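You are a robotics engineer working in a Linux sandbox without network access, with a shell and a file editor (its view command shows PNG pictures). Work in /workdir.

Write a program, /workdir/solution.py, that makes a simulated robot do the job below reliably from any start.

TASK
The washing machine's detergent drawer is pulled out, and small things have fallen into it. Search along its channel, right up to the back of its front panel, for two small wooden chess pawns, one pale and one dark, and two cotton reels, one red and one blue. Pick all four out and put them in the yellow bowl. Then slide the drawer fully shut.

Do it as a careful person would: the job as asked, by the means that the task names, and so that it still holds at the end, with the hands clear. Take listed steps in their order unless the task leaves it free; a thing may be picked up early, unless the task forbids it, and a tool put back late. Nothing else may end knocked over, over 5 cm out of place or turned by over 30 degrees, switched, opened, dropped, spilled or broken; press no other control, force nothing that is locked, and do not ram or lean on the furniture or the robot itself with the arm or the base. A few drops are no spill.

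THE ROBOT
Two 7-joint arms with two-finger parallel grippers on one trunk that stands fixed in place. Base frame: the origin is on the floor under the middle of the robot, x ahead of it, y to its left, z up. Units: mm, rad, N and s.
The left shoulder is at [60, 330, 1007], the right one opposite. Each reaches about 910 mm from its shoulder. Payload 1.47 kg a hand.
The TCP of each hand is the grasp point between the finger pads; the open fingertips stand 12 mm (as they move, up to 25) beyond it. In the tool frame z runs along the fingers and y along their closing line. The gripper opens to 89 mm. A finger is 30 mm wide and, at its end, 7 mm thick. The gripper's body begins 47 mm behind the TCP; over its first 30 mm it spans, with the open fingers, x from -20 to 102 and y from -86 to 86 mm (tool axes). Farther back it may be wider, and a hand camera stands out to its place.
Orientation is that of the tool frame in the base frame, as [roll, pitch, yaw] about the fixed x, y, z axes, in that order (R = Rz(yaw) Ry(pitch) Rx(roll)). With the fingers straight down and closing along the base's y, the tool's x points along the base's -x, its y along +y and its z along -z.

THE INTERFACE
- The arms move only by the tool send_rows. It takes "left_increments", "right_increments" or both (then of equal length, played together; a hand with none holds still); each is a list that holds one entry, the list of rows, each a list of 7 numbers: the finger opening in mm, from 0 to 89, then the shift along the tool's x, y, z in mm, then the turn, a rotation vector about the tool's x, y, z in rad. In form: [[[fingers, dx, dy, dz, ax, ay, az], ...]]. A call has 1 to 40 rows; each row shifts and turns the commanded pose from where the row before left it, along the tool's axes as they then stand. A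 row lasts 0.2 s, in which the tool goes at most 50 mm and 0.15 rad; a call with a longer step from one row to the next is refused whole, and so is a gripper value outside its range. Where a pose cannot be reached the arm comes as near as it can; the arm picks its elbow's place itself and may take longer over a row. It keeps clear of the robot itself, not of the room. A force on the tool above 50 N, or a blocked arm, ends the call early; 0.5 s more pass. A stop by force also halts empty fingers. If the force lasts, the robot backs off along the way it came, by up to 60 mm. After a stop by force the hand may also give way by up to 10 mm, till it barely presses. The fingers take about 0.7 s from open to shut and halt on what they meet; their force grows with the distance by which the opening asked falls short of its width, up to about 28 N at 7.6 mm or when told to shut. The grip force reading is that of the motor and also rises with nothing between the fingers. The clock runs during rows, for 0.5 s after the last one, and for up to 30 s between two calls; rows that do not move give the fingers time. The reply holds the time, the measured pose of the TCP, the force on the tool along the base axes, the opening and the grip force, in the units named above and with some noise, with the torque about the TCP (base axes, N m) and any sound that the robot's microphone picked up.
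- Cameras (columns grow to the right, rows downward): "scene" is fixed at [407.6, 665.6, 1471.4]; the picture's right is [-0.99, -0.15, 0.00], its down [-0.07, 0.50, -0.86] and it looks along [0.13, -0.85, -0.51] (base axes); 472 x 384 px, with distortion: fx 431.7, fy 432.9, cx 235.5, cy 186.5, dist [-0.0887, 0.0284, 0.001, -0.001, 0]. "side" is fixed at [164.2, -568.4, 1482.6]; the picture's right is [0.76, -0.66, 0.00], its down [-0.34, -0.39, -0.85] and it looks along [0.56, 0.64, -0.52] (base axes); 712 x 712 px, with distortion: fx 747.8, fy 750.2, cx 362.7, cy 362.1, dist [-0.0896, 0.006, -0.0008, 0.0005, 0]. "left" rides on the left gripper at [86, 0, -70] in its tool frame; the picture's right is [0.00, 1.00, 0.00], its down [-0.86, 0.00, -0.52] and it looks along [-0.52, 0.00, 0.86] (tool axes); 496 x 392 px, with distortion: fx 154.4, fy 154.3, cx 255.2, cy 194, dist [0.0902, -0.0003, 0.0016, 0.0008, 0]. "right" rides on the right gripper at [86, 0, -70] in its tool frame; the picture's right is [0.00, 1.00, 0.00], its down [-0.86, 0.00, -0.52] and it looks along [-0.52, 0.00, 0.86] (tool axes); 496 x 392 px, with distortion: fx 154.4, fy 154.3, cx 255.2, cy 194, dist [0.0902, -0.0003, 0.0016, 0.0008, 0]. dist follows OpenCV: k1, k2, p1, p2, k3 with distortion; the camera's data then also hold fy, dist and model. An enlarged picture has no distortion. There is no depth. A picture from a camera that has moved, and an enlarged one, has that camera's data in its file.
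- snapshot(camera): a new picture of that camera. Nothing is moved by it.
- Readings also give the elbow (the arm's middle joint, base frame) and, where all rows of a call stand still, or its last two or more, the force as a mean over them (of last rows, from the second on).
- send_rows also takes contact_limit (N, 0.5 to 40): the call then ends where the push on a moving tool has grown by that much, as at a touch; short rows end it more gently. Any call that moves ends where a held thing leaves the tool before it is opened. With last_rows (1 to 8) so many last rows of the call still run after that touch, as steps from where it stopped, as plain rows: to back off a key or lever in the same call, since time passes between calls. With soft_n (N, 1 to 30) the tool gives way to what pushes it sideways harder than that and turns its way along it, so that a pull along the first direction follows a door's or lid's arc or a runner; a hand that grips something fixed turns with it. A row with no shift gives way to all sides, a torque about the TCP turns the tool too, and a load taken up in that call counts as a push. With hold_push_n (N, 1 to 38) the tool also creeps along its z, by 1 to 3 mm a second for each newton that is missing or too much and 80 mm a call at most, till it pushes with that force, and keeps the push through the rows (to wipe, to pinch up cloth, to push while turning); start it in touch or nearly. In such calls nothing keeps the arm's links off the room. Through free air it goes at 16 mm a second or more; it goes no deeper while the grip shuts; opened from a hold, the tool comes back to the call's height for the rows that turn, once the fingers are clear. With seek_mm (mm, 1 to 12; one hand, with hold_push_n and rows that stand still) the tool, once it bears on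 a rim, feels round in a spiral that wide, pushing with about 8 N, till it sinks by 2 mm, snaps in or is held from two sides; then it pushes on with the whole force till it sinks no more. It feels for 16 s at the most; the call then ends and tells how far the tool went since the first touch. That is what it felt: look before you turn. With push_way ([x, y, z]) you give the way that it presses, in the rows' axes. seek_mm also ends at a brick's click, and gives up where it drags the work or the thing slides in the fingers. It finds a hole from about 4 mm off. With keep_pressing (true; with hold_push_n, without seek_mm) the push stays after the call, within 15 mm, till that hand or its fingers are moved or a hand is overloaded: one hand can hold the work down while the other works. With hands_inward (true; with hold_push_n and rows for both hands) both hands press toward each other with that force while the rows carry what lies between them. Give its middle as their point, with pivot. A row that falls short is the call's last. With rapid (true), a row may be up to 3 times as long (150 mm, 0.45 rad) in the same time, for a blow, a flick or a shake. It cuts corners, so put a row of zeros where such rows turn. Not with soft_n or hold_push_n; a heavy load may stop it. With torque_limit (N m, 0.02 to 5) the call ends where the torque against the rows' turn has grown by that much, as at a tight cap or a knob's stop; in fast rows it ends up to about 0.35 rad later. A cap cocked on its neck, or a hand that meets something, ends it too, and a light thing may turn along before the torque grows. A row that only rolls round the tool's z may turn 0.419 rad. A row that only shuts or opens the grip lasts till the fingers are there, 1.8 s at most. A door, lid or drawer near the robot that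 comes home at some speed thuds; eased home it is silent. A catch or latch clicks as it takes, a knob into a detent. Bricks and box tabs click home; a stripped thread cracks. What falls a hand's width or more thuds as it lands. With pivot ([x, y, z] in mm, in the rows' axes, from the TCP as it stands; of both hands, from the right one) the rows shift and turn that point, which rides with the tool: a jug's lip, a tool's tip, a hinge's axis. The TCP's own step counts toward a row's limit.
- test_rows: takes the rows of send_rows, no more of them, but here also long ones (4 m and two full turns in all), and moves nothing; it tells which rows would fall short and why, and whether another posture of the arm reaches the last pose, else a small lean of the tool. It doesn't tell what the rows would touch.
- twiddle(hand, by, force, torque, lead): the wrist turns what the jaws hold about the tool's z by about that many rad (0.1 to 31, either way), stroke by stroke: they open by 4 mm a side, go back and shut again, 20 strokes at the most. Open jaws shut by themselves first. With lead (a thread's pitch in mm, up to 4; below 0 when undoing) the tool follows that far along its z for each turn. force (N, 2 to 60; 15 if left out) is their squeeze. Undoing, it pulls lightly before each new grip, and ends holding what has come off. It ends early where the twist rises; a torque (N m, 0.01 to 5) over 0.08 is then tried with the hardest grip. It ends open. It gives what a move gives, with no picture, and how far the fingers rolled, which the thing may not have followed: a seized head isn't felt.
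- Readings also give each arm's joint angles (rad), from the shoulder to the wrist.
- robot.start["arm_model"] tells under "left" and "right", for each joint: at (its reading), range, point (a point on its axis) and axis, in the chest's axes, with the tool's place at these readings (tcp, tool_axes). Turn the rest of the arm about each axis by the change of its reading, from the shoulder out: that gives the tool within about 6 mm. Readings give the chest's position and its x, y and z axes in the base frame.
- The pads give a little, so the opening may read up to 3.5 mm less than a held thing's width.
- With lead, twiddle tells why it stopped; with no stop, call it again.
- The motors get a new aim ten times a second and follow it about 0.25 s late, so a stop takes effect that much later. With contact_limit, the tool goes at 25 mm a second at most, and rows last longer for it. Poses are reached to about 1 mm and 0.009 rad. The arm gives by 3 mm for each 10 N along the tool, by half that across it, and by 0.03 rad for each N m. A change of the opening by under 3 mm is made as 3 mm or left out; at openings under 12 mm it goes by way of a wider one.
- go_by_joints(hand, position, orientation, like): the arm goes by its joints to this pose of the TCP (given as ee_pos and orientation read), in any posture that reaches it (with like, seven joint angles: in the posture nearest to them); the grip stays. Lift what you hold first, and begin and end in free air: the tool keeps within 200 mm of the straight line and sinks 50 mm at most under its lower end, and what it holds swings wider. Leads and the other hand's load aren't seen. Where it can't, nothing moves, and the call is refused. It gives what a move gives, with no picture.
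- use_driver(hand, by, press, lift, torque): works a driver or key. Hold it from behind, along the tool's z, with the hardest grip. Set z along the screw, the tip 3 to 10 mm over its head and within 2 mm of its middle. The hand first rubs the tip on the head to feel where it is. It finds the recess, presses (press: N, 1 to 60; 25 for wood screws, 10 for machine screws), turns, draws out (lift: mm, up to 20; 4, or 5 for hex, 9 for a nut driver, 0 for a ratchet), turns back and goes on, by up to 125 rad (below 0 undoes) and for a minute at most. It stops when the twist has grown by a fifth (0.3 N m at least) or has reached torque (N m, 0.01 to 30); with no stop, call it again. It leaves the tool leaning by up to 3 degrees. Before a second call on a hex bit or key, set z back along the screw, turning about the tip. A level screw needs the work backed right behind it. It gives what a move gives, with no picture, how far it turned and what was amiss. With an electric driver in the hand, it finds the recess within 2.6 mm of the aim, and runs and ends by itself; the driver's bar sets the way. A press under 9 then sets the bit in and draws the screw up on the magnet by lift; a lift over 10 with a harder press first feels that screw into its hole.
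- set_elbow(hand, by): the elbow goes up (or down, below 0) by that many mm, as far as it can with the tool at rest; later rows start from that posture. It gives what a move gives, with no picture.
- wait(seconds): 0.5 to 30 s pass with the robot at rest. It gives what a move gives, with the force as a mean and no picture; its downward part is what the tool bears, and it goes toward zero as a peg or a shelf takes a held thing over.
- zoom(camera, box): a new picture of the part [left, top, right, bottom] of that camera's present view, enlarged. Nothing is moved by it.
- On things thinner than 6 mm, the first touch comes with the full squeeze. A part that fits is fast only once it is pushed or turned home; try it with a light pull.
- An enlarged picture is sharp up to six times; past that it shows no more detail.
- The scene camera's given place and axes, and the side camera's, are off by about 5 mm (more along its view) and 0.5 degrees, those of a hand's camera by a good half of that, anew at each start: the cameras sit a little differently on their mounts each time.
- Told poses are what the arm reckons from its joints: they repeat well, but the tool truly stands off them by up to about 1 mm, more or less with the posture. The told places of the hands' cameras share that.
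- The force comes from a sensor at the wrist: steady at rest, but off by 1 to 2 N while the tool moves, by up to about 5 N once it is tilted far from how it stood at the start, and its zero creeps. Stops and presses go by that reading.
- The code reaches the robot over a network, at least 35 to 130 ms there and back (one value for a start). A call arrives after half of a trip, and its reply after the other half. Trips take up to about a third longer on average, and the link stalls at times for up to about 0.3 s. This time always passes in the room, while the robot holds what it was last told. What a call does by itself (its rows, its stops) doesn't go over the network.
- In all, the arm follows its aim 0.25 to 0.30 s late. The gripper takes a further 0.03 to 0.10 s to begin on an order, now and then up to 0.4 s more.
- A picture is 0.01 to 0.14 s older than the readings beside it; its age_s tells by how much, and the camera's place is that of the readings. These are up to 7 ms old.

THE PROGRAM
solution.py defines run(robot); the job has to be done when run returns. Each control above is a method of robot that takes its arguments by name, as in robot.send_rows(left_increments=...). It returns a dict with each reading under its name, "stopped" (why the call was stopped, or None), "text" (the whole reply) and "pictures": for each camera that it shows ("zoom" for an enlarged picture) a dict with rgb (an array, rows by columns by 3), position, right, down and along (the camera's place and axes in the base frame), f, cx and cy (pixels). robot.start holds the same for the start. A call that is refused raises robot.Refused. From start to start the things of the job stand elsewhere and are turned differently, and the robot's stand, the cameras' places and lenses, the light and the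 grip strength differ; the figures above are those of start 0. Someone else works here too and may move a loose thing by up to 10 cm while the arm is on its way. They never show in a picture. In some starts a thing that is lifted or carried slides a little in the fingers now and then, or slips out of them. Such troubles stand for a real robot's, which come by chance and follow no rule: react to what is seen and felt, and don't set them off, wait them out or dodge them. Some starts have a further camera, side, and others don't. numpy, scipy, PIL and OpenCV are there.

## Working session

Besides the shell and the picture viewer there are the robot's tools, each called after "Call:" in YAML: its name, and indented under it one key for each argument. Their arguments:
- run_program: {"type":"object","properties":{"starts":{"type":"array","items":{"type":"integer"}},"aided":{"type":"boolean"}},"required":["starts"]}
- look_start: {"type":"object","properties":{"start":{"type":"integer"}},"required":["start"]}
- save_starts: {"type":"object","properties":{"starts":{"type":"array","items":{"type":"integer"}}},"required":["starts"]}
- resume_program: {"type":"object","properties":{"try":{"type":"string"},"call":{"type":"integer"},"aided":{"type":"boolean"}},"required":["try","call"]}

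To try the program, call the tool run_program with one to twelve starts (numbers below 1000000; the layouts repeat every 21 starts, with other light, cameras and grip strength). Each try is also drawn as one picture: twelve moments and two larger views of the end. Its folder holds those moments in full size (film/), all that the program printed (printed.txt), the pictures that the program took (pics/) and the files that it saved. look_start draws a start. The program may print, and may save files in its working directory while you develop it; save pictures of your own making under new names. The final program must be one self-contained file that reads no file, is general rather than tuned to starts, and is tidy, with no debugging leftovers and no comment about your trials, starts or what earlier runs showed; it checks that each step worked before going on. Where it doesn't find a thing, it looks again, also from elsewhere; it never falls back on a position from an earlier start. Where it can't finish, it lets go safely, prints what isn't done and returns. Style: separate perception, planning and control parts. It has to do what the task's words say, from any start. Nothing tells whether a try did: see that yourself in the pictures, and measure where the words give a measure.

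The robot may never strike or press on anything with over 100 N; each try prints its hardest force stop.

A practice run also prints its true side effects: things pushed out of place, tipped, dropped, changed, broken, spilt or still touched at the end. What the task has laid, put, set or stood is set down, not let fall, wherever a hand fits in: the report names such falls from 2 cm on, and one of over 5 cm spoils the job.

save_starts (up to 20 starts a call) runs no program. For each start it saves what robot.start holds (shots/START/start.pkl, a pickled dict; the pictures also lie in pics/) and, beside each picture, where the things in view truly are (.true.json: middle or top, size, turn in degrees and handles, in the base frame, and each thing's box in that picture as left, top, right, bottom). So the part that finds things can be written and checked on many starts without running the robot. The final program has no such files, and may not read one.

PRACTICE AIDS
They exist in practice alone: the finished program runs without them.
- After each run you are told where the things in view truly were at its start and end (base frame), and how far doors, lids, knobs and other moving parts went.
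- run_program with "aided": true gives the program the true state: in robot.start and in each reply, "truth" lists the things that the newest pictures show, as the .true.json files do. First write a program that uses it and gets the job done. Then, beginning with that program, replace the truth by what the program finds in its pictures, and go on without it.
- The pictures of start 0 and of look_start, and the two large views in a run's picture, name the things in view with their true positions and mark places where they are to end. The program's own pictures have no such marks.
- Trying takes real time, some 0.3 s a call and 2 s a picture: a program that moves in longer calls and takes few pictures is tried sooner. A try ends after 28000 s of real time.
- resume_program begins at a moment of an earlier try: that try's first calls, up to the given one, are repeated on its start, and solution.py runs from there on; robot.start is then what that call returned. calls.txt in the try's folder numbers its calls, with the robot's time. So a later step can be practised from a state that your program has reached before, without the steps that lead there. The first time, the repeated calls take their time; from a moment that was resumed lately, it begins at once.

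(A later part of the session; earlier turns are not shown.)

```bash
cd /workdir && cat src/z_fault.py; cat src/z_dev.py; grep -n "def find_bowl" -B3 -A60 src/c1_see.py; ls runs/032_start45/pics | tail -20; tail -30 runs/032_start45/calls.txt | cut -c1-200
```

```text
# ---- injected faults (development only) ----
_P = [0]; _RNG = [None]
def _drop(j):
    j.arm.grip(j.arm.gap + 12); j.arm.grip(0.0); _log('  INJECTED DROP')
_pick = Job.pick
def _fpick(j, item, grasp):
    if _RNG[0] is None: _RNG[0] = np.random.default_rng(int(abs(j.bowl[0] * 1000)))
    r = _pick(j, item, grasp)
    if not r: return r
    _P[0] += 1; rng = _RNG[0]
    if _P[0] in (1, 4):
        j.arm.move(replace(j.arm.pose.at_height(grasp.pose.position[2] + rng.uniform(70, 170)), pitch=grasp.pose.pitch + rng.uniform(0, 0.3)))
        _drop(j); j.rise(); return j.still_holding()
    if _P[0] == 3:
        j.bowl_is_at(j.bowl + 85 * level(rng.uniform(1.5, 4.8))); _log('  INJECTED BOWL SHIFT')
    if _P[0] == 6:
        a = j.arm; u = j.drawer.to_own(a.position)[0]
        a.move(a.pose.shifted((rng.uniform(125, 185) - u) * level(j.drawer.heading)), speed=100); _drop(j); return j.still_holding()
    return r
Job.pick = _fpick


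# ---- development logging (not part of the final program) ----
import pickle as _pk, time as _tm
_N = [0]; _JOB = [None]; _T = [0]; _TXT = ['']
def _log(*a): print(f'[{_T[0]:.0f}]', *a)
def _own(p):
    d = _JOB[0].drawer
    return np.round(d.to_own(p) if d else p).astype(int).tolist()
def _wrap(cls, name, after=None, before=None):
    f = getattr(cls, name)
    def g(self, *a, **k):
        if before: before(self, *a, **k)
        r = f(self, *a, **k)
        if after: after(self, r, *a, **k)
        return r
    setattr(cls, name, g)
def _items(r): return ' '.join(f'{n[:4]}{_own(i.middle)}t{np.degrees(np.arccos(np.clip(i.axis[2],-1,1))):.0f}'.replace(' ', '') for n, i in r.items())
def _take(s, r, reply):
    s.force = np.array(reply[f'{s.hand}_contact_force'], float)
    _T[0] = reply.get('time', 0); t = reply.get('text', ''); _TXT[0] = t[t.find('(row'):][:70] if 'out of reach' in t else ''
    if r and 'as much as was asked' not in r: _log('  STOP', r[:130], s.gap)
    if 'heard' in reply.get('text', ''): _log('  ', reply['text'][reply['text'].index('heard'):].splitlines()[0])
def _look(s, v, centre, radius):
    j = _JOB[0]
    _pk.dump(dict(pic=dict(rgb=v.rgb.astype('u1'), f=v.focal, cx=v.centre[0], cy=v.centre[1], position=v.told_position, right=v.told_axes[:, 0], down=v.told_axes[:, 1], along=v.told_axes[:, 2]),
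                  error=s.mount_error, centre=centre, radius=radius, bowl=j.bowl, drawer=j.drawer and (j.drawer.origin, j.drawer.heading, j.drawer.edge), time=_T[0]), open(f'{_N[0]:02d}_v.pkl', 'wb')); _N[0] += 1
_wrap(Job, '__init__', before=lambda s, r: _JOB.__setitem__(0, s))
_wrap(Arm, 'take', _take); _wrap(Eye, 'look', _look)
_wrap(Arm, 'go', lambda s, r, goal, *a, **k: r or _log('  NOT THERE', s.hand, np.round(goal.position - s.position, 1), round(goal.heading - s.heading, 2), _TXT[0]))
_wrap(Job, 'survey', lambda s, r, *a: _log('survey', _N[0], np.round(getattr(r, 'origin', r)).tolist()))
_wrap(Job, 'measure_drawer', lambda s, r, *a: _log(s.arm.hand, 'drawer', np.round(s.drawer.to_base((29.7, 2.2, 0))[:2], 1), round(np.degrees(s.drawer.heading), 1), round(s.drawer.edge, 1), 'cal', np.round(s.eye.mount_error * [1, 1, 1, 300, 300, 300], 1)))
_wrap(Job, 'search_channel', lambda s, r, *a: _log('channel', _N[0], round(s.drawer.edge, 1), _items(r)))
_wrap(Job, 'search_worktop', lambda s, r, *a: _log('WORKTOP', _N[0], _items(r)))
_wrap(Job, 'look_into_bowl', lambda s, r, *a: _log('bowl', _N[0], _own(s.bowl), _items(s.contents), 'UNSEEN' * (len(s.contents) - len(s.in_sight))))
_wrap(Job, 'pick', lambda s, r, i, g: _log('pick' if r else 'PICK FAILED', i.name, f'h{np.degrees(g.pose.heading-s.drawer.heading):.0f} p{np.degrees(g.pose.pitch):.0f} c{g.clearance} w{g.width} b{g.bite:.1f}', s.arm.gap))
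_wrap(Job, 'descend', lambda s, r, p, *a, **k: r or _log('  BLOCKED', np.round(s.arm.position - p.position, 1), s.arm.force))
_wrap(Job, 'drag', lambda s, r, i, *a: r and _log('drag', i.name))
_wrap(Job, 'jog_drawer', lambda s, r: _log('JOG'))
_wrap(Job, 'let_go', before=lambda s: s.held and _log('  set', _own(s.arm.position + s.arm.axes @ s.held.middle), 'low %.1f' % ((s.held.surface(3) @ s.arm.axes[2]).min() + s.arm.position[2] - BOWL_FLOOR), 'p%.2f h%.2f' % (s.arm.pose.pitch, s.arm.heading), s.arm.gap, s.arm.force))
def _kp0(s, p): s._j = np.array(s.joints)
def _kp(s, r, p): _log('  unwind', np.round(s._j, 1).tolist(), '->', np.round(s.joints, 1).tolist(), 'REFUSED' * bool((s._j == s.joints).all()))
_wrap(Arm, 'unwind', _kp, _kp0)
_psd = plan_setting_down
def plan_setting_down(*a):
    if a[-1]: _log('  blocked at', _own(a[-1][-1][0]), round(a[-1][-1][1]))
    return _psd(*a)
def _mv(s, r, goal, speed=200, touch=None):
    if touch == 3 and speed == 4: _log('  shut gap %.1f' % ((goal.position - s.position) @ level(goal.heading) - 3), bool(r))
_wrap(Arm, 'move', _mv)
_run = run
def run(robot):
    try: _run(robot)
    except Exception:
        import traceback; print('CRASH', traceback.format_exc())
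    print('.' * 2500)
165-    return score
166-
167-
168:def find_bowl(views, centre, half):
169-    """The middle of the bowl's foot, or None."""
170-    for reach, step in ((half, 1.5), (6, 0.5)):
171-        points = plane(centre, WORKTOP + BOWL_HEIGHT, reach + BOWL_RIM + 3, step)
172-        score = np.mean([rim_score(view, points, step) for view in views], axis=0)
173-        found = peaks(cv2.GaussianBlur(score, (0, 0), 1.0), points, 0.28 if step > 1 else 0.1, 5)
174-        if not found:
175-            return None
176-        centre = found[0] - BOWL_HEIGHT * UP
177-    return centre
178-
179-
132_zoom.json
132_zoom.png
135_zoom.json
135_zoom.png
139_zoom.json
139_zoom.png
142_zoom.json
142_zoom.png
145_zoom.json
145_zoom.png
148_zoom.json
148_zoom.png
151_zoom.json
151_zoom.png
155_zoom.json
155_zoom.png
158_zoom.json
158_zoom.png
161_zoom.json
161_zoom.png
106 211.4 s test_rows
107 213.2 s send_rows
108 213.3 s zoom
109 213.5 s test_rows
110 215.3 s send_rows
111 215.4 s zoom
112 215.5 s test_rows
113 217.3 s send_rows
114 217.4 s zoom
115 217.6 s test_rows
116 219.4 s send_rows
117 219.5 s zoom
118 219.6 s test_rows
119 221.5 s send_rows
120 221.6 s zoom
121 221.8 s test_rows
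122 223.6 s send_rows
123 223.6 s zoom
124 223.7 s test_rows
125 225.6 s send_rows
126 225.7 s zoom
127 226.0 s test_rows
128 227.8 s send_rows
129 227.9 s zoom
130 228.0 s test_rows
131 229.8 s send_rows
132 229.9 s zoom
133 237.8 s send_rows
134 239.8 s send_rows
135 241.7 s send_rows
```

```bash
cd /workdir && cat src/a_head.py src/b_shapes.py src/c1_see.py
```

```text
"""Empty the washing machine's detergent drawer into the yellow bowl, then shut it.

Parts: shapes (what the things and the hand look like), perception (where they
are), planning (where the hand fits), control (moving the arm) and the job.
Units are mm, rad and N; positions are in the robot's base frame unless noted.
"""
from collections import Counter
from contextlib import suppress
from dataclasses import dataclass, replace
from functools import lru_cache
from typing import Callable

import cv2
import numpy as np
from scipy.ndimage import gaussian_filter1d
from scipy.optimize import least_squares
from scipy.spatial.transform import Rotation

UP = np.array([0.0, 0.0, 1.0])


class Trouble(Exception):
    """A step failed in a way that trying again does not mend."""


# =============================================================================
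# Shapes
# =============================================================================

# The drawer, in its own frame: u runs from the back of the front panel into the
# machine, v to the left of the channel's middle line, z up from the floor.
CHANNEL_FLOOR, WALL_TOP, WALL_THICK = 760.0, 811.0, 3.0
CHANNEL_HALF, CHANNEL_START = 62.0, 5.0
PANEL_TOP, PANEL_THICK, PANEL_SIDES = 828.0, 16.5, (-81.5, 86.5)
WORKTOP, WORKTOP_UNDERSIDE, WORKTOP_DEPTH = 910.0, 870.0, 560.0
LINTEL, LINTEL_SETBACK = 836.0, 3.5     # the machine's front over the channel, behind the worktop's edge
SHUT_SETBACK = 0.7                      # the front of the shut panel, behind that edge

# The bowl's inside as (radius, height over its foot).
BOWL_INSIDE = np.array([(0, 7), (36, 7), (42, 12), (47, 16), (53, 22), (58, 30),
                        (62, 40), (66, 52), (68, 59), (72, 59)], float)
BOWL_RIM, BOWL_HEIGHT, BOWL_FLOOR = 68.5, 58.5, WORKTOP + BOWL_INSIDE[0, 1]

# Pawns and reels are turned shapes, given as (height along the axis, radius).
PAWN = np.array([(0, 13), (5, 13), (8, 10.3), (21, 5.5), (24.3, 9), (26, 4.5),
                 (31, 7), (34, 6.6), (40, 2)], float)
REEL = np.array([(0, 15), (3, 15), (3.01, 13.3), (44.99, 13.3), (45, 15), (48, 15)], float)
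PAWN_LYING = np.radians(101)            # how far its axis then leans from the vertical
PROFILES = {"pale pawn": PAWN, "dark pawn": PAWN, "red reel": REEL, "blue reel": REEL}

PAD_HALF, PAD_LENGTH = 15.0, 40.0


def turn(angle):
    """Rotation about the vertical."""
    c, s = np.cos(angle), np.sin(angle)
    return np.array([[c, -s, 0], [s, c, 0], [0, 0, 1]])


def bearing(vector):
    return float(np.arctan2(vector[1], vector[0]))


def level(angle):
    return np.array([np.cos(angle), np.sin(angle), 0.0])


def apart(one, other):
    """The distance between points as seen from above."""
    return np.linalg.norm((one - other)[..., :2], axis=-1)


@dataclass(frozen=True)
class Pose:
    """A pose of the tool with its fingers' closing line level.

    The fingers point down, tipped by pitch toward the compass angle heading.
    """
    position: np.ndarray
    heading: float
    pitch: float

    @property
    def axes(self):
        c, s = np.cos(self.pitch), np.sin(self.pitch)
        return turn(self.heading) @ np.array([[-c, 0, s], [0, 1, 0], [-s, 0, -c]])

    def shifted(self, by):
        return replace(self, position=self.position + by)

    def at_height(self, z):
        return self.shifted((z - self.position[2]) * UP)


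@dataclass(frozen=True)
class Drawer:
    """Where the drawer's frame lies, and the u of the worktop's edge in it."""
    origin: np.ndarray
    heading: float
    edge: float

    def to_base(self, points):
        return self.origin + np.asarray(points, float) @ turn(self.heading).T

    def to_own(self, points):
        return (np.asarray(points, float) - self.origin) @ turn(self.heading)

    @property
    def edge_point(self):
        return self.to_base((self.edge, 0, 0))

    @property
    def middle(self):
        return self.to_base((self.edge / 2, 0, 0))

    def slid_in(self, by):
        return Drawer(self.to_base((by, 0, 0)), self.heading, self.edge - by)

    def holds(self, point):
        """Whether a point is over the open part of the channel."""
        u, v, _ = self.to_own(point)
        return bool(CHANNEL_START < u < self.edge and abs(v) < CHANNEL_HALF)


@dataclass(frozen=True)
class Item:
    """A pawn or reel: the middle of its foot and the direction of its axis."""
    name: str
    foot: np.ndarray
    axis: np.ndarray

    @property
    def profile(self):
        return PROFILES[self.name]

    @property
    def middle(self):
        return self.foot + self.axis * self.profile[-1, 0] / 2

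    @property
    def upright(self):
        return self.axis[2] > 0.8

    def rings(self, profile, count):
        """Points on circles round the axis, one circle for each (height, radius)."""
        side = np.cross(self.axis, [1.0, 0, 0] if self.upright else UP)
        side /= np.linalg.norm(side)
        angle = np.linspace(0, 2 * np.pi, count, endpoint=False)[:, None]
        circle = np.cos(angle) * side + np.sin(angle) * np.cross(self.axis, side)
        return self.foot + profile[:, 0, None, None] * self.axis + profile[:, 1, None, None] * circle

    def surface(self, spacing):
        """Points all over the surface, the two ends included."""
        outline = np.vstack([(0, 0), self.profile, (self.profile[-1, 0], 0)])
        dense = np.vstack([line(a, b, spacing) for a, b in zip(outline, outline[1:])])
        return self.rings(dense, int(2 * np.pi * self.profile[:, 1].max() / spacing)).reshape(-1, 3)

    def overlap(self, other):
        """Roughly how deeply two items would be inside each other."""
        def core(item):
            heights = item.profile[-1, 0] * np.array([0.28, 0.5, 0.72])
            return item.foot + heights[:, None] * item.axis, np.interp(heights, *item.profile.T)

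        (centres, sizes), (other_centres, other_sizes) = core(self), core(other)
        distances = np.linalg.norm(centres[:, None] - other_centres, axis=2)
        return max((sizes[:, None] + other_sizes - distances).max(), 0.0)

    def moved(self, rotation, shift):
        return Item(self.name, rotation @ self.foot + shift, rotation @ self.axis)


def line(start, end, spacing):
    start, end = np.asarray(start, float), np.asarray(end, float)
    return np.linspace(start, end, int(np.linalg.norm(end - start) / spacing) + 2)


def prism(outline, spacing):
    """Points on the edges of a solid given by two matching loops of corners."""
    near, far = np.asarray(outline, float)
    edges = [*zip(near, np.roll(near, 1, 0)), *zip(far, np.roll(far, 1, 0)), *zip(near, far)]
    return np.vstack([line(a, b, spacing) for a, b in edges])


def across_x(half_width, corners, spacing):
    return prism([[(x, y, z) for y, z in corners] for x in (-half_width, half_width)], spacing)


def across_y(half_width, corners, spacing):
    return prism([[(x, y, z) for x, z in corners] for y in (-half_width, half_width)], spacing)


def knuckle_angle(gap):
    return np.arcsin((gap / 2 - 9) / 55)


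def fingertip(gap):
    """How far the fingertips stand beyond the TCP at this opening."""
    return 55 * np.cos(knuckle_angle(gap)) - 30.3


@lru_cache(maxsize=None)
def finger_points(gap):
    """The edges of both pads and their ribs, in the tool frame."""
    y, z = gap / 2, fingertip(gap)
    pad = across_x(PAD_HALF, [(y, z), (y + 6.2, z), (y + 6.2, z - PAD_LENGTH), (y, z - PAD_LENGTH)], 2.5)
    rib = across_x(8, [(y + 6, z - 7.5), (y + 13, z - 7.5), (y + 13, z - PAD_LENGTH)], 3)
    one = np.vstack([pad, rib])
    return np.vstack([one, one * (1, -1, 1)])


@lru_cache(maxsize=None)
def body_points(gap):
    """The edges of the linkage, the housing and the camera, in the tool frame."""
    y, z, bend = gap / 2, fingertip(gap), knuckle_angle(gap) + 0.48
    elbow = (35 + 56 * np.sin(bend), 56 * np.cos(bend) - 91)
    link = np.vstack([
        across_x(14, [(y + 4, z - 40), (y + 17, z - 42), (y + 18, z - 50), (14, -50)], 4),
        across_x(9, [(y + 15, z - 40), (y + 32, z - 56), (y + 33, z - 64)], 4),
        across_x(6, [(y + 32, z - 56), elbow, (50, -85)], 4)])
    housing = [(-18, -47), (25, -47), (31, -80), (40, -160), (-40, -160), (-26, -80)]
    return np.vstack([
        link, link * (1, -1, 1), across_y(50, housing, 8), across_y(20, housing, 8),
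        across_y(16, [(-56, -80), (-26, -80), (-32, -120), (-56, -120)], 6),
        across_y(13, [(73, -77), (93, -65), (107, -87), (88, -99)], 5)])


# =============================================================================
# Perception
# =============================================================================

class View:
    """An undistorted picture and the place of its camera."""

    def __init__(self, picture):
        self.rgb = np.asarray(picture["rgb"], np.float32)
        self.pale = self.rgb.min(axis=2)
        self.focal, self.centre = picture["f"], np.array([picture["cx"], picture["cy"]])
        self.told_position = np.array(picture["position"], float)
        self.told_axes = np.column_stack([picture["right"], picture["down"], picture["along"]])
        self.correct(np.zeros(6))

    def correct(self, mount_error):
        """Allow for the camera's shift and turn on its mount, both in its own axes."""
        self.position = self.told_position + self.told_axes @ mount_error[:3]
        self.axes = self.told_axes @ Rotation.from_rotvec(mount_error[3:]).as_matrix()
        return self

    def project(self, points):
        local = (points - self.position) @ self.axes
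        return local[..., :2] / np.maximum(local[..., 2:], 1e-3) * self.focal + self.centre

    def rays(self, pixels):
        flat = (pixels - self.centre) / self.focal
        rays = flat @ self.axes[:, :2].T + self.axes[:, 2]
        return rays / np.linalg.norm(rays, axis=-1, keepdims=True)

    def at_height(self, rays, z):
        return self.position + rays * (z - self.position[2]) / rays[..., 2:]

    def sample(self, channel, points, outside=0.0):
        """The values of a picture-sized array where a 2-D array of points is seen."""
        pixels = np.clip(self.project(points), -9, 9999).astype(np.float32)
        return cv2.remap(channel, pixels, None, cv2.INTER_LINEAR, borderValue=(outside,) * 3)


def plane(centre, z, half, step, heading=0.0):
    """A square level grid of points; its rows run along the heading."""
    count = round(half / step)
    u, v = np.meshgrid(*[np.arange(-count, count + 1) * step] * 2, indexing="ij")
    return np.dstack([u, v, 0 * u]) @ turn(heading).T + (centre[0], centre[1], z)


def radii(half, step):
    return np.linalg.norm(plane((0, 0), 0, half, step), axis=2)


def disc(radius):
    return (radii(radius, 1) <= radius + 0.3).astype(np.uint8)


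def peaks(score, points, least, spacing):
    """The points at which a score peaks, the best first and placed between the grid's lines."""
    found = []
    score = np.pad(score[1:-1, 1:-1], 1, constant_values=-np.inf)
    rows, columns = np.nonzero((score >= cv2.dilate(score, disc(spacing))) & (score > least))
    for i, j in sorted(zip(rows, columns), key=lambda cell: -score[cell]):
        point = points[i, j].copy()
        for (a, b, c), step in ((score[i - 1:i + 2, j], points[1, 0]), (score[i, j - 1:j + 2], points[0, 1])):
            if np.isfinite(a + c) and a + c < 2 * b:
                point += (step - points[0, 0]) * (a - c) / (a - 2 * b + c) / 2
        found.append(point)
    return found


def find_reel_tops(view, centre, half, step=0.5):
    """The white ends, with their dark holes, of reels that stand in the channel."""
    points = plane(centre, CHANNEL_FLOOR + REEL[-1, 0], half + 18, step)
    whiteness = view.sample(view.pale, points)
    radius = radii(18, step)

    def mean_within(inner, outer):
        ring = (np.clip((radius - inner) / step + 0.5, 0, 1)
                * np.clip((outer - radius) / step + 0.5, 0, 1)).astype(np.float32)
        return cv2.filter2D(whiteness, -1, ring / ring.sum())

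    face = mean_within(4.5, 14) + 20
    hole, outline = 1 - (mean_within(-1, 3) + 20) / face, 1 - (mean_within(15.5, 18) + 20) / face
    score = np.sqrt(hole.clip(0) * outline.clip(0)) * np.minimum(face / (np.percentile(whiteness, 97) + 1), 1)
    return peaks(score, points, 0.22, round(12 / step))[:6]


def calibrate(views, drawer):
    """The mount's error under which all views agree on where the reels' tops are, or None."""
    tops = np.array([top for top in find_reel_tops(views[0], drawer.middle, 90) if drawer.holds(top)][:2])
    if not len(tops):
        return None
    sightings = [(view, k, view.project(point))
                 for view in views for point in find_reel_tops(view, np.mean(tops, axis=0), 75)[:2]
                 for k, top in enumerate(tops) if np.linalg.norm(point - top) < 18]

    def errors(x):
        places = tops + np.insert(x[6:].reshape(-1, 2), 2, 0, axis=1)
        misses = [view.correct(x[:6]).at_height(view.rays(pixel), places[k, 2]) - places[k]
                  for view, k, pixel in sightings]
        return np.concatenate([x[:3] / 3, x[3:6] / 0.0055, x[6:] / 10, *(m[:2] / 0.2 for m in misses)])

    x = np.zeros(6 + 2 * len(tops))
    for scale in (30, 2):
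        x = least_squares(errors, x, loss="cauchy", f_scale=scale, x_scale="jac").x
    agreeing = np.sum(np.linalg.norm(errors(x)[len(x):].reshape(-1, 2), axis=1) < 4)
    return x[:6] if agreeing >= len(views) else None


def find_worktop_edge(views, centre):
    """The worktop's pale edge over the machine's black front: (heading square to it, a point on it)."""
    def steepest(headings, step):
        found = []
        for heading in headings:
            points = plane(centre, WORKTOP_UNDERSIDE, 130, step, heading)[:, ::4]
            rises = [np.nan_to_num(np.gradient(view.sample(view.pale, points, np.nan), axis=0)) for view in views]
            rise = gaussian_filter1d(np.mean(rises, axis=(0, 2)), 1.5)
            found.append((rise.max(), heading, points[rise.argmax()].mean(axis=0)))
        return max(found, key=lambda f: f[0])[1:]

    heading, _ = steepest(np.radians(np.arange(-90, 91, 1.0)), 1.0)
    heading, point = steepest(heading + np.radians(np.arange(-1, 1.01, 0.1)), 0.4)
    return heading, point - 0.5 * level(heading)


def find_drawer(views, centre, heading, edge_point, step=0.5):
    """The drawer, found by the bright thin tops of its three walls, or None."""
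    points = plane(centre, WALL_TOP, 150, step, heading)
    lines = np.mean([cv2.morphologyEx(np.log(view.sample(view.pale, points) + 20), cv2.MORPH_TOPHAT,
                                      disc(round(3 / step))).clip(0, 0.5) for view in views], axis=0)
    lines = cv2.GaussianBlur(lines, (0, 0), 0.6 / step)
    side, front, reach = CHANNEL_HALF + 1.5, CHANNEL_START - 1, round(70 / step)
    score = 1.0
    for wall in (line((8, -side), (68, -side), step), line((8, side), (68, side), step),
                 line((front, -55), (front, 55), step)):
        stencil = np.zeros((2 * reach + 1,) * 2, np.float32)
        stencil[tuple(np.rint(wall / step + reach).astype(int).T)] = 1
        score = score * np.cbrt(cv2.filter2D(lines, -1, stencil / stencil.sum(), borderType=cv2.BORDER_CONSTANT))
    for origin in peaks(score, points, 0.07, 10):
        edge = (edge_point - origin) @ level(heading)
        if 40 < edge < 125:
            return Drawer(origin * (1, 1, 0), heading, edge)
    return None


def find_drawer_roughly(view, centre, half):
    """The drawer in a wide view: the walls round the most of what look like reels' tops. Or None."""
    tops = find_reel_tops(view, centre, half, step=1.0)
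    drawers = [find_drawer([view], top, *find_worktop_edge([view], top), step=1.0) for top in tops]
    return max((drawer for drawer, top in zip(drawers, tops) if drawer and drawer.holds(top)),
               key=lambda drawer: sum(map(drawer.holds, tops)), default=None)


def rim_score(view, points, step):
    """How well a yellow ring with a pale inside fits round each point of a level grid."""
    tint = np.median((view.rgb + 8) / (view.rgb[..., 1:2] + 8), axis=(0, 1))
    red, green, blue = np.moveaxis((view.rgb + 8) / tint, 2, 0)
    yellow = np.clip(((np.minimum(red, 1.15 * green) - blue) / np.maximum(red, green) - 0.2) / 0.25, 0, 1)
    pale = (1 - yellow) * np.clip(view.pale / np.percentile(view.pale, 70), 0, 1)
    yellow, pale = (view.sample(channel.astype(np.float32), points) for channel in (yellow, pale))
    score = np.zeros(points.shape[:2], np.float32)
    for angle in np.linspace(0, 2 * np.pi, 72, endpoint=False):
        def at(channel, radius):
            u, v, _ = level(angle) * radius / step
            return cv2.warpAffine(channel, np.array([[1, 0, -v], [0, 1, -u]]), channel.shape[::-1])
        score += at(yellow, BOWL_RIM + 0.5) * at(pale, BOWL_RIM - 2.5 - 2 * step) / 72
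    return score


def find_bowl(views, centre, half):
    """The middle of the bowl's foot, or None."""
    for reach, step in ((half, 1.5), (6, 0.5)):
        points = plane(centre, WORKTOP + BOWL_HEIGHT, reach + BOWL_RIM + 3, step)
        score = np.mean([rim_score(view, points, step) for view in views], axis=0)
        found = peaks(cv2.GaussianBlur(score, (0, 0), 1.0), points, 0.28 if step > 1 else 0.1, 5)
        if not found:
            return None
        centre = found[0] - BOWL_HEIGHT * UP
    return centre
```

```bash
cd /workdir && cat data.py; ls runs/032_start45; cat runs/032_start45/calls.txt | sed -n 88,140p | awk '{printf "%s|",$0}'; cat t8.py
```

```text
# development: load saved pictures
import pickle,glob,numpy as np,cv2,os
def build(*parts):
    src=''.join(open(f'/workdir/src/{p}.py').read() for p in parts); import types,sys
    m=types.ModuleType('S'); sys.modules['S']=m; exec(compile(src,'S','exec'),m.__dict__); open('/tmp/S.py','w').write(src); return m
RUNS=['010_start0','010_start3','011_start1','011_start8','011_start10','011_start14','011_start15','011_start18']
def load(run,*tags):
    out=[]
    for f in sorted(glob.glob(f'/workdir/runs/{run}/*.pkl')):
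        tag=os.path.basename(f)[:-4]
        if not tags or tag.split('_')[1] in tags:
            d=pickle.load(open(f,'rb')); d['tag']=tag; out.append(d)
    return out
def things(d,name): return [t for t in d['truth'] if name in t['name']]
def views(S,run,ns=None):
    out=[]
    for f in sorted(glob.glob(f'/workdir/runs/{run}/*_v.pkl'),key=lambda f:int(os.path.basename(f).split('_')[0])):
        n=int(os.path.basename(f).split('_')[0])
        if ns is None or n in ns:
            d=pickle.load(open(f,'rb')); v=S.View(d['pic']).correct(d['error']); v.d=d; v.n=n
            v.drawer=d['drawer'] and S.Drawer(*d['drawer']); out.append(v)
    return out
00_v.pkl
01_v.pkl
02_v.pkl
03_v.pkl
04_v.pkl
05_v.pkl
06_v.pkl
07_v.pkl
08_v.pkl
09_v.pkl
10_v.pkl
11_v.pkl
12_v.pkl
13_v.pkl
14_v.pkl
15_v.pkl
16_v.pkl
17_v.pkl
18_v.pkl
19_v.pkl
20_v.pkl
21_v.pkl
22_v.pkl
23_v.pkl
24_v.pkl
25_v.pkl
26_v.pkl
27_v.pkl
28_v.pkl
29_v.pkl
30_v.pkl
calls.txt
film
film.png
pics
printed.txt
solution.py
88 182.3 s send_rows|89 182.4 s zoom|90 185.1 s send_rows|91 185.1 s zoom|92 186.5 s test_rows|93 188.6 s send_rows|94 192.0 s send_rows|95 193.2 s send_rows|96 197.0 s send_rows|97 198.7 s send_rows|98 202.7 s send_rows|99 204.9 s send_rows|100 205.0 s test_rows|101 209.0 s send_rows|102 209.1 s zoom|103 209.2 s test_rows|104 211.2 s send_rows|105 211.3 s zoom|106 211.4 s test_rows|107 213.2 s send_rows|108 213.3 s zoom|109 213.5 s test_rows|110 215.3 s send_rows|111 215.4 s zoom|112 215.5 s test_rows|113 217.3 s send_rows|114 217.4 s zoom|115 217.6 s test_rows|116 219.4 s send_rows|117 219.5 s zoom|118 219.6 s test_rows|119 221.5 s send_rows|120 221.6 s zoom|121 221.8 s test_rows|122 223.6 s send_rows|123 223.6 s zoom|124 223.7 s test_rows|125 225.6 s send_rows|126 225.7 s zoom|127 226.0 s test_rows|128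 227.8 s send_rows|129 227.9 s zoom|130 228.0 s test_rows|131 229.8 s send_rows|132 229.9 s zoom|133 237.8 s send_rows|134 239.8 s send_rows|135 241.7 s send_rows|# t8.py RUN bowl|tray n n ... : overlay of a fit
from t3 import *
V=views(S,sys.argv[1],[int(x) for x in sys.argv[3:]])
place=S.in_bowl(S.find_bowl(V,V[0].d['bowl'],105)) if sys.argv[2]=='bowl' else S.in_channel(V[0].drawer) if sys.argv[2]=='tray' else S.on_worktop(V[0].drawer,V[0].d['bowl'])
f=S.find_items(S.PROFILES,V,place); print([(n,i.middle.round().tolist(),round(np.degrees(np.arccos(i.axis[2])))) for n,i in f.items()])
mont([x for v in V for x in draw(v,place,f)],4,'pics/m.png',350)
```

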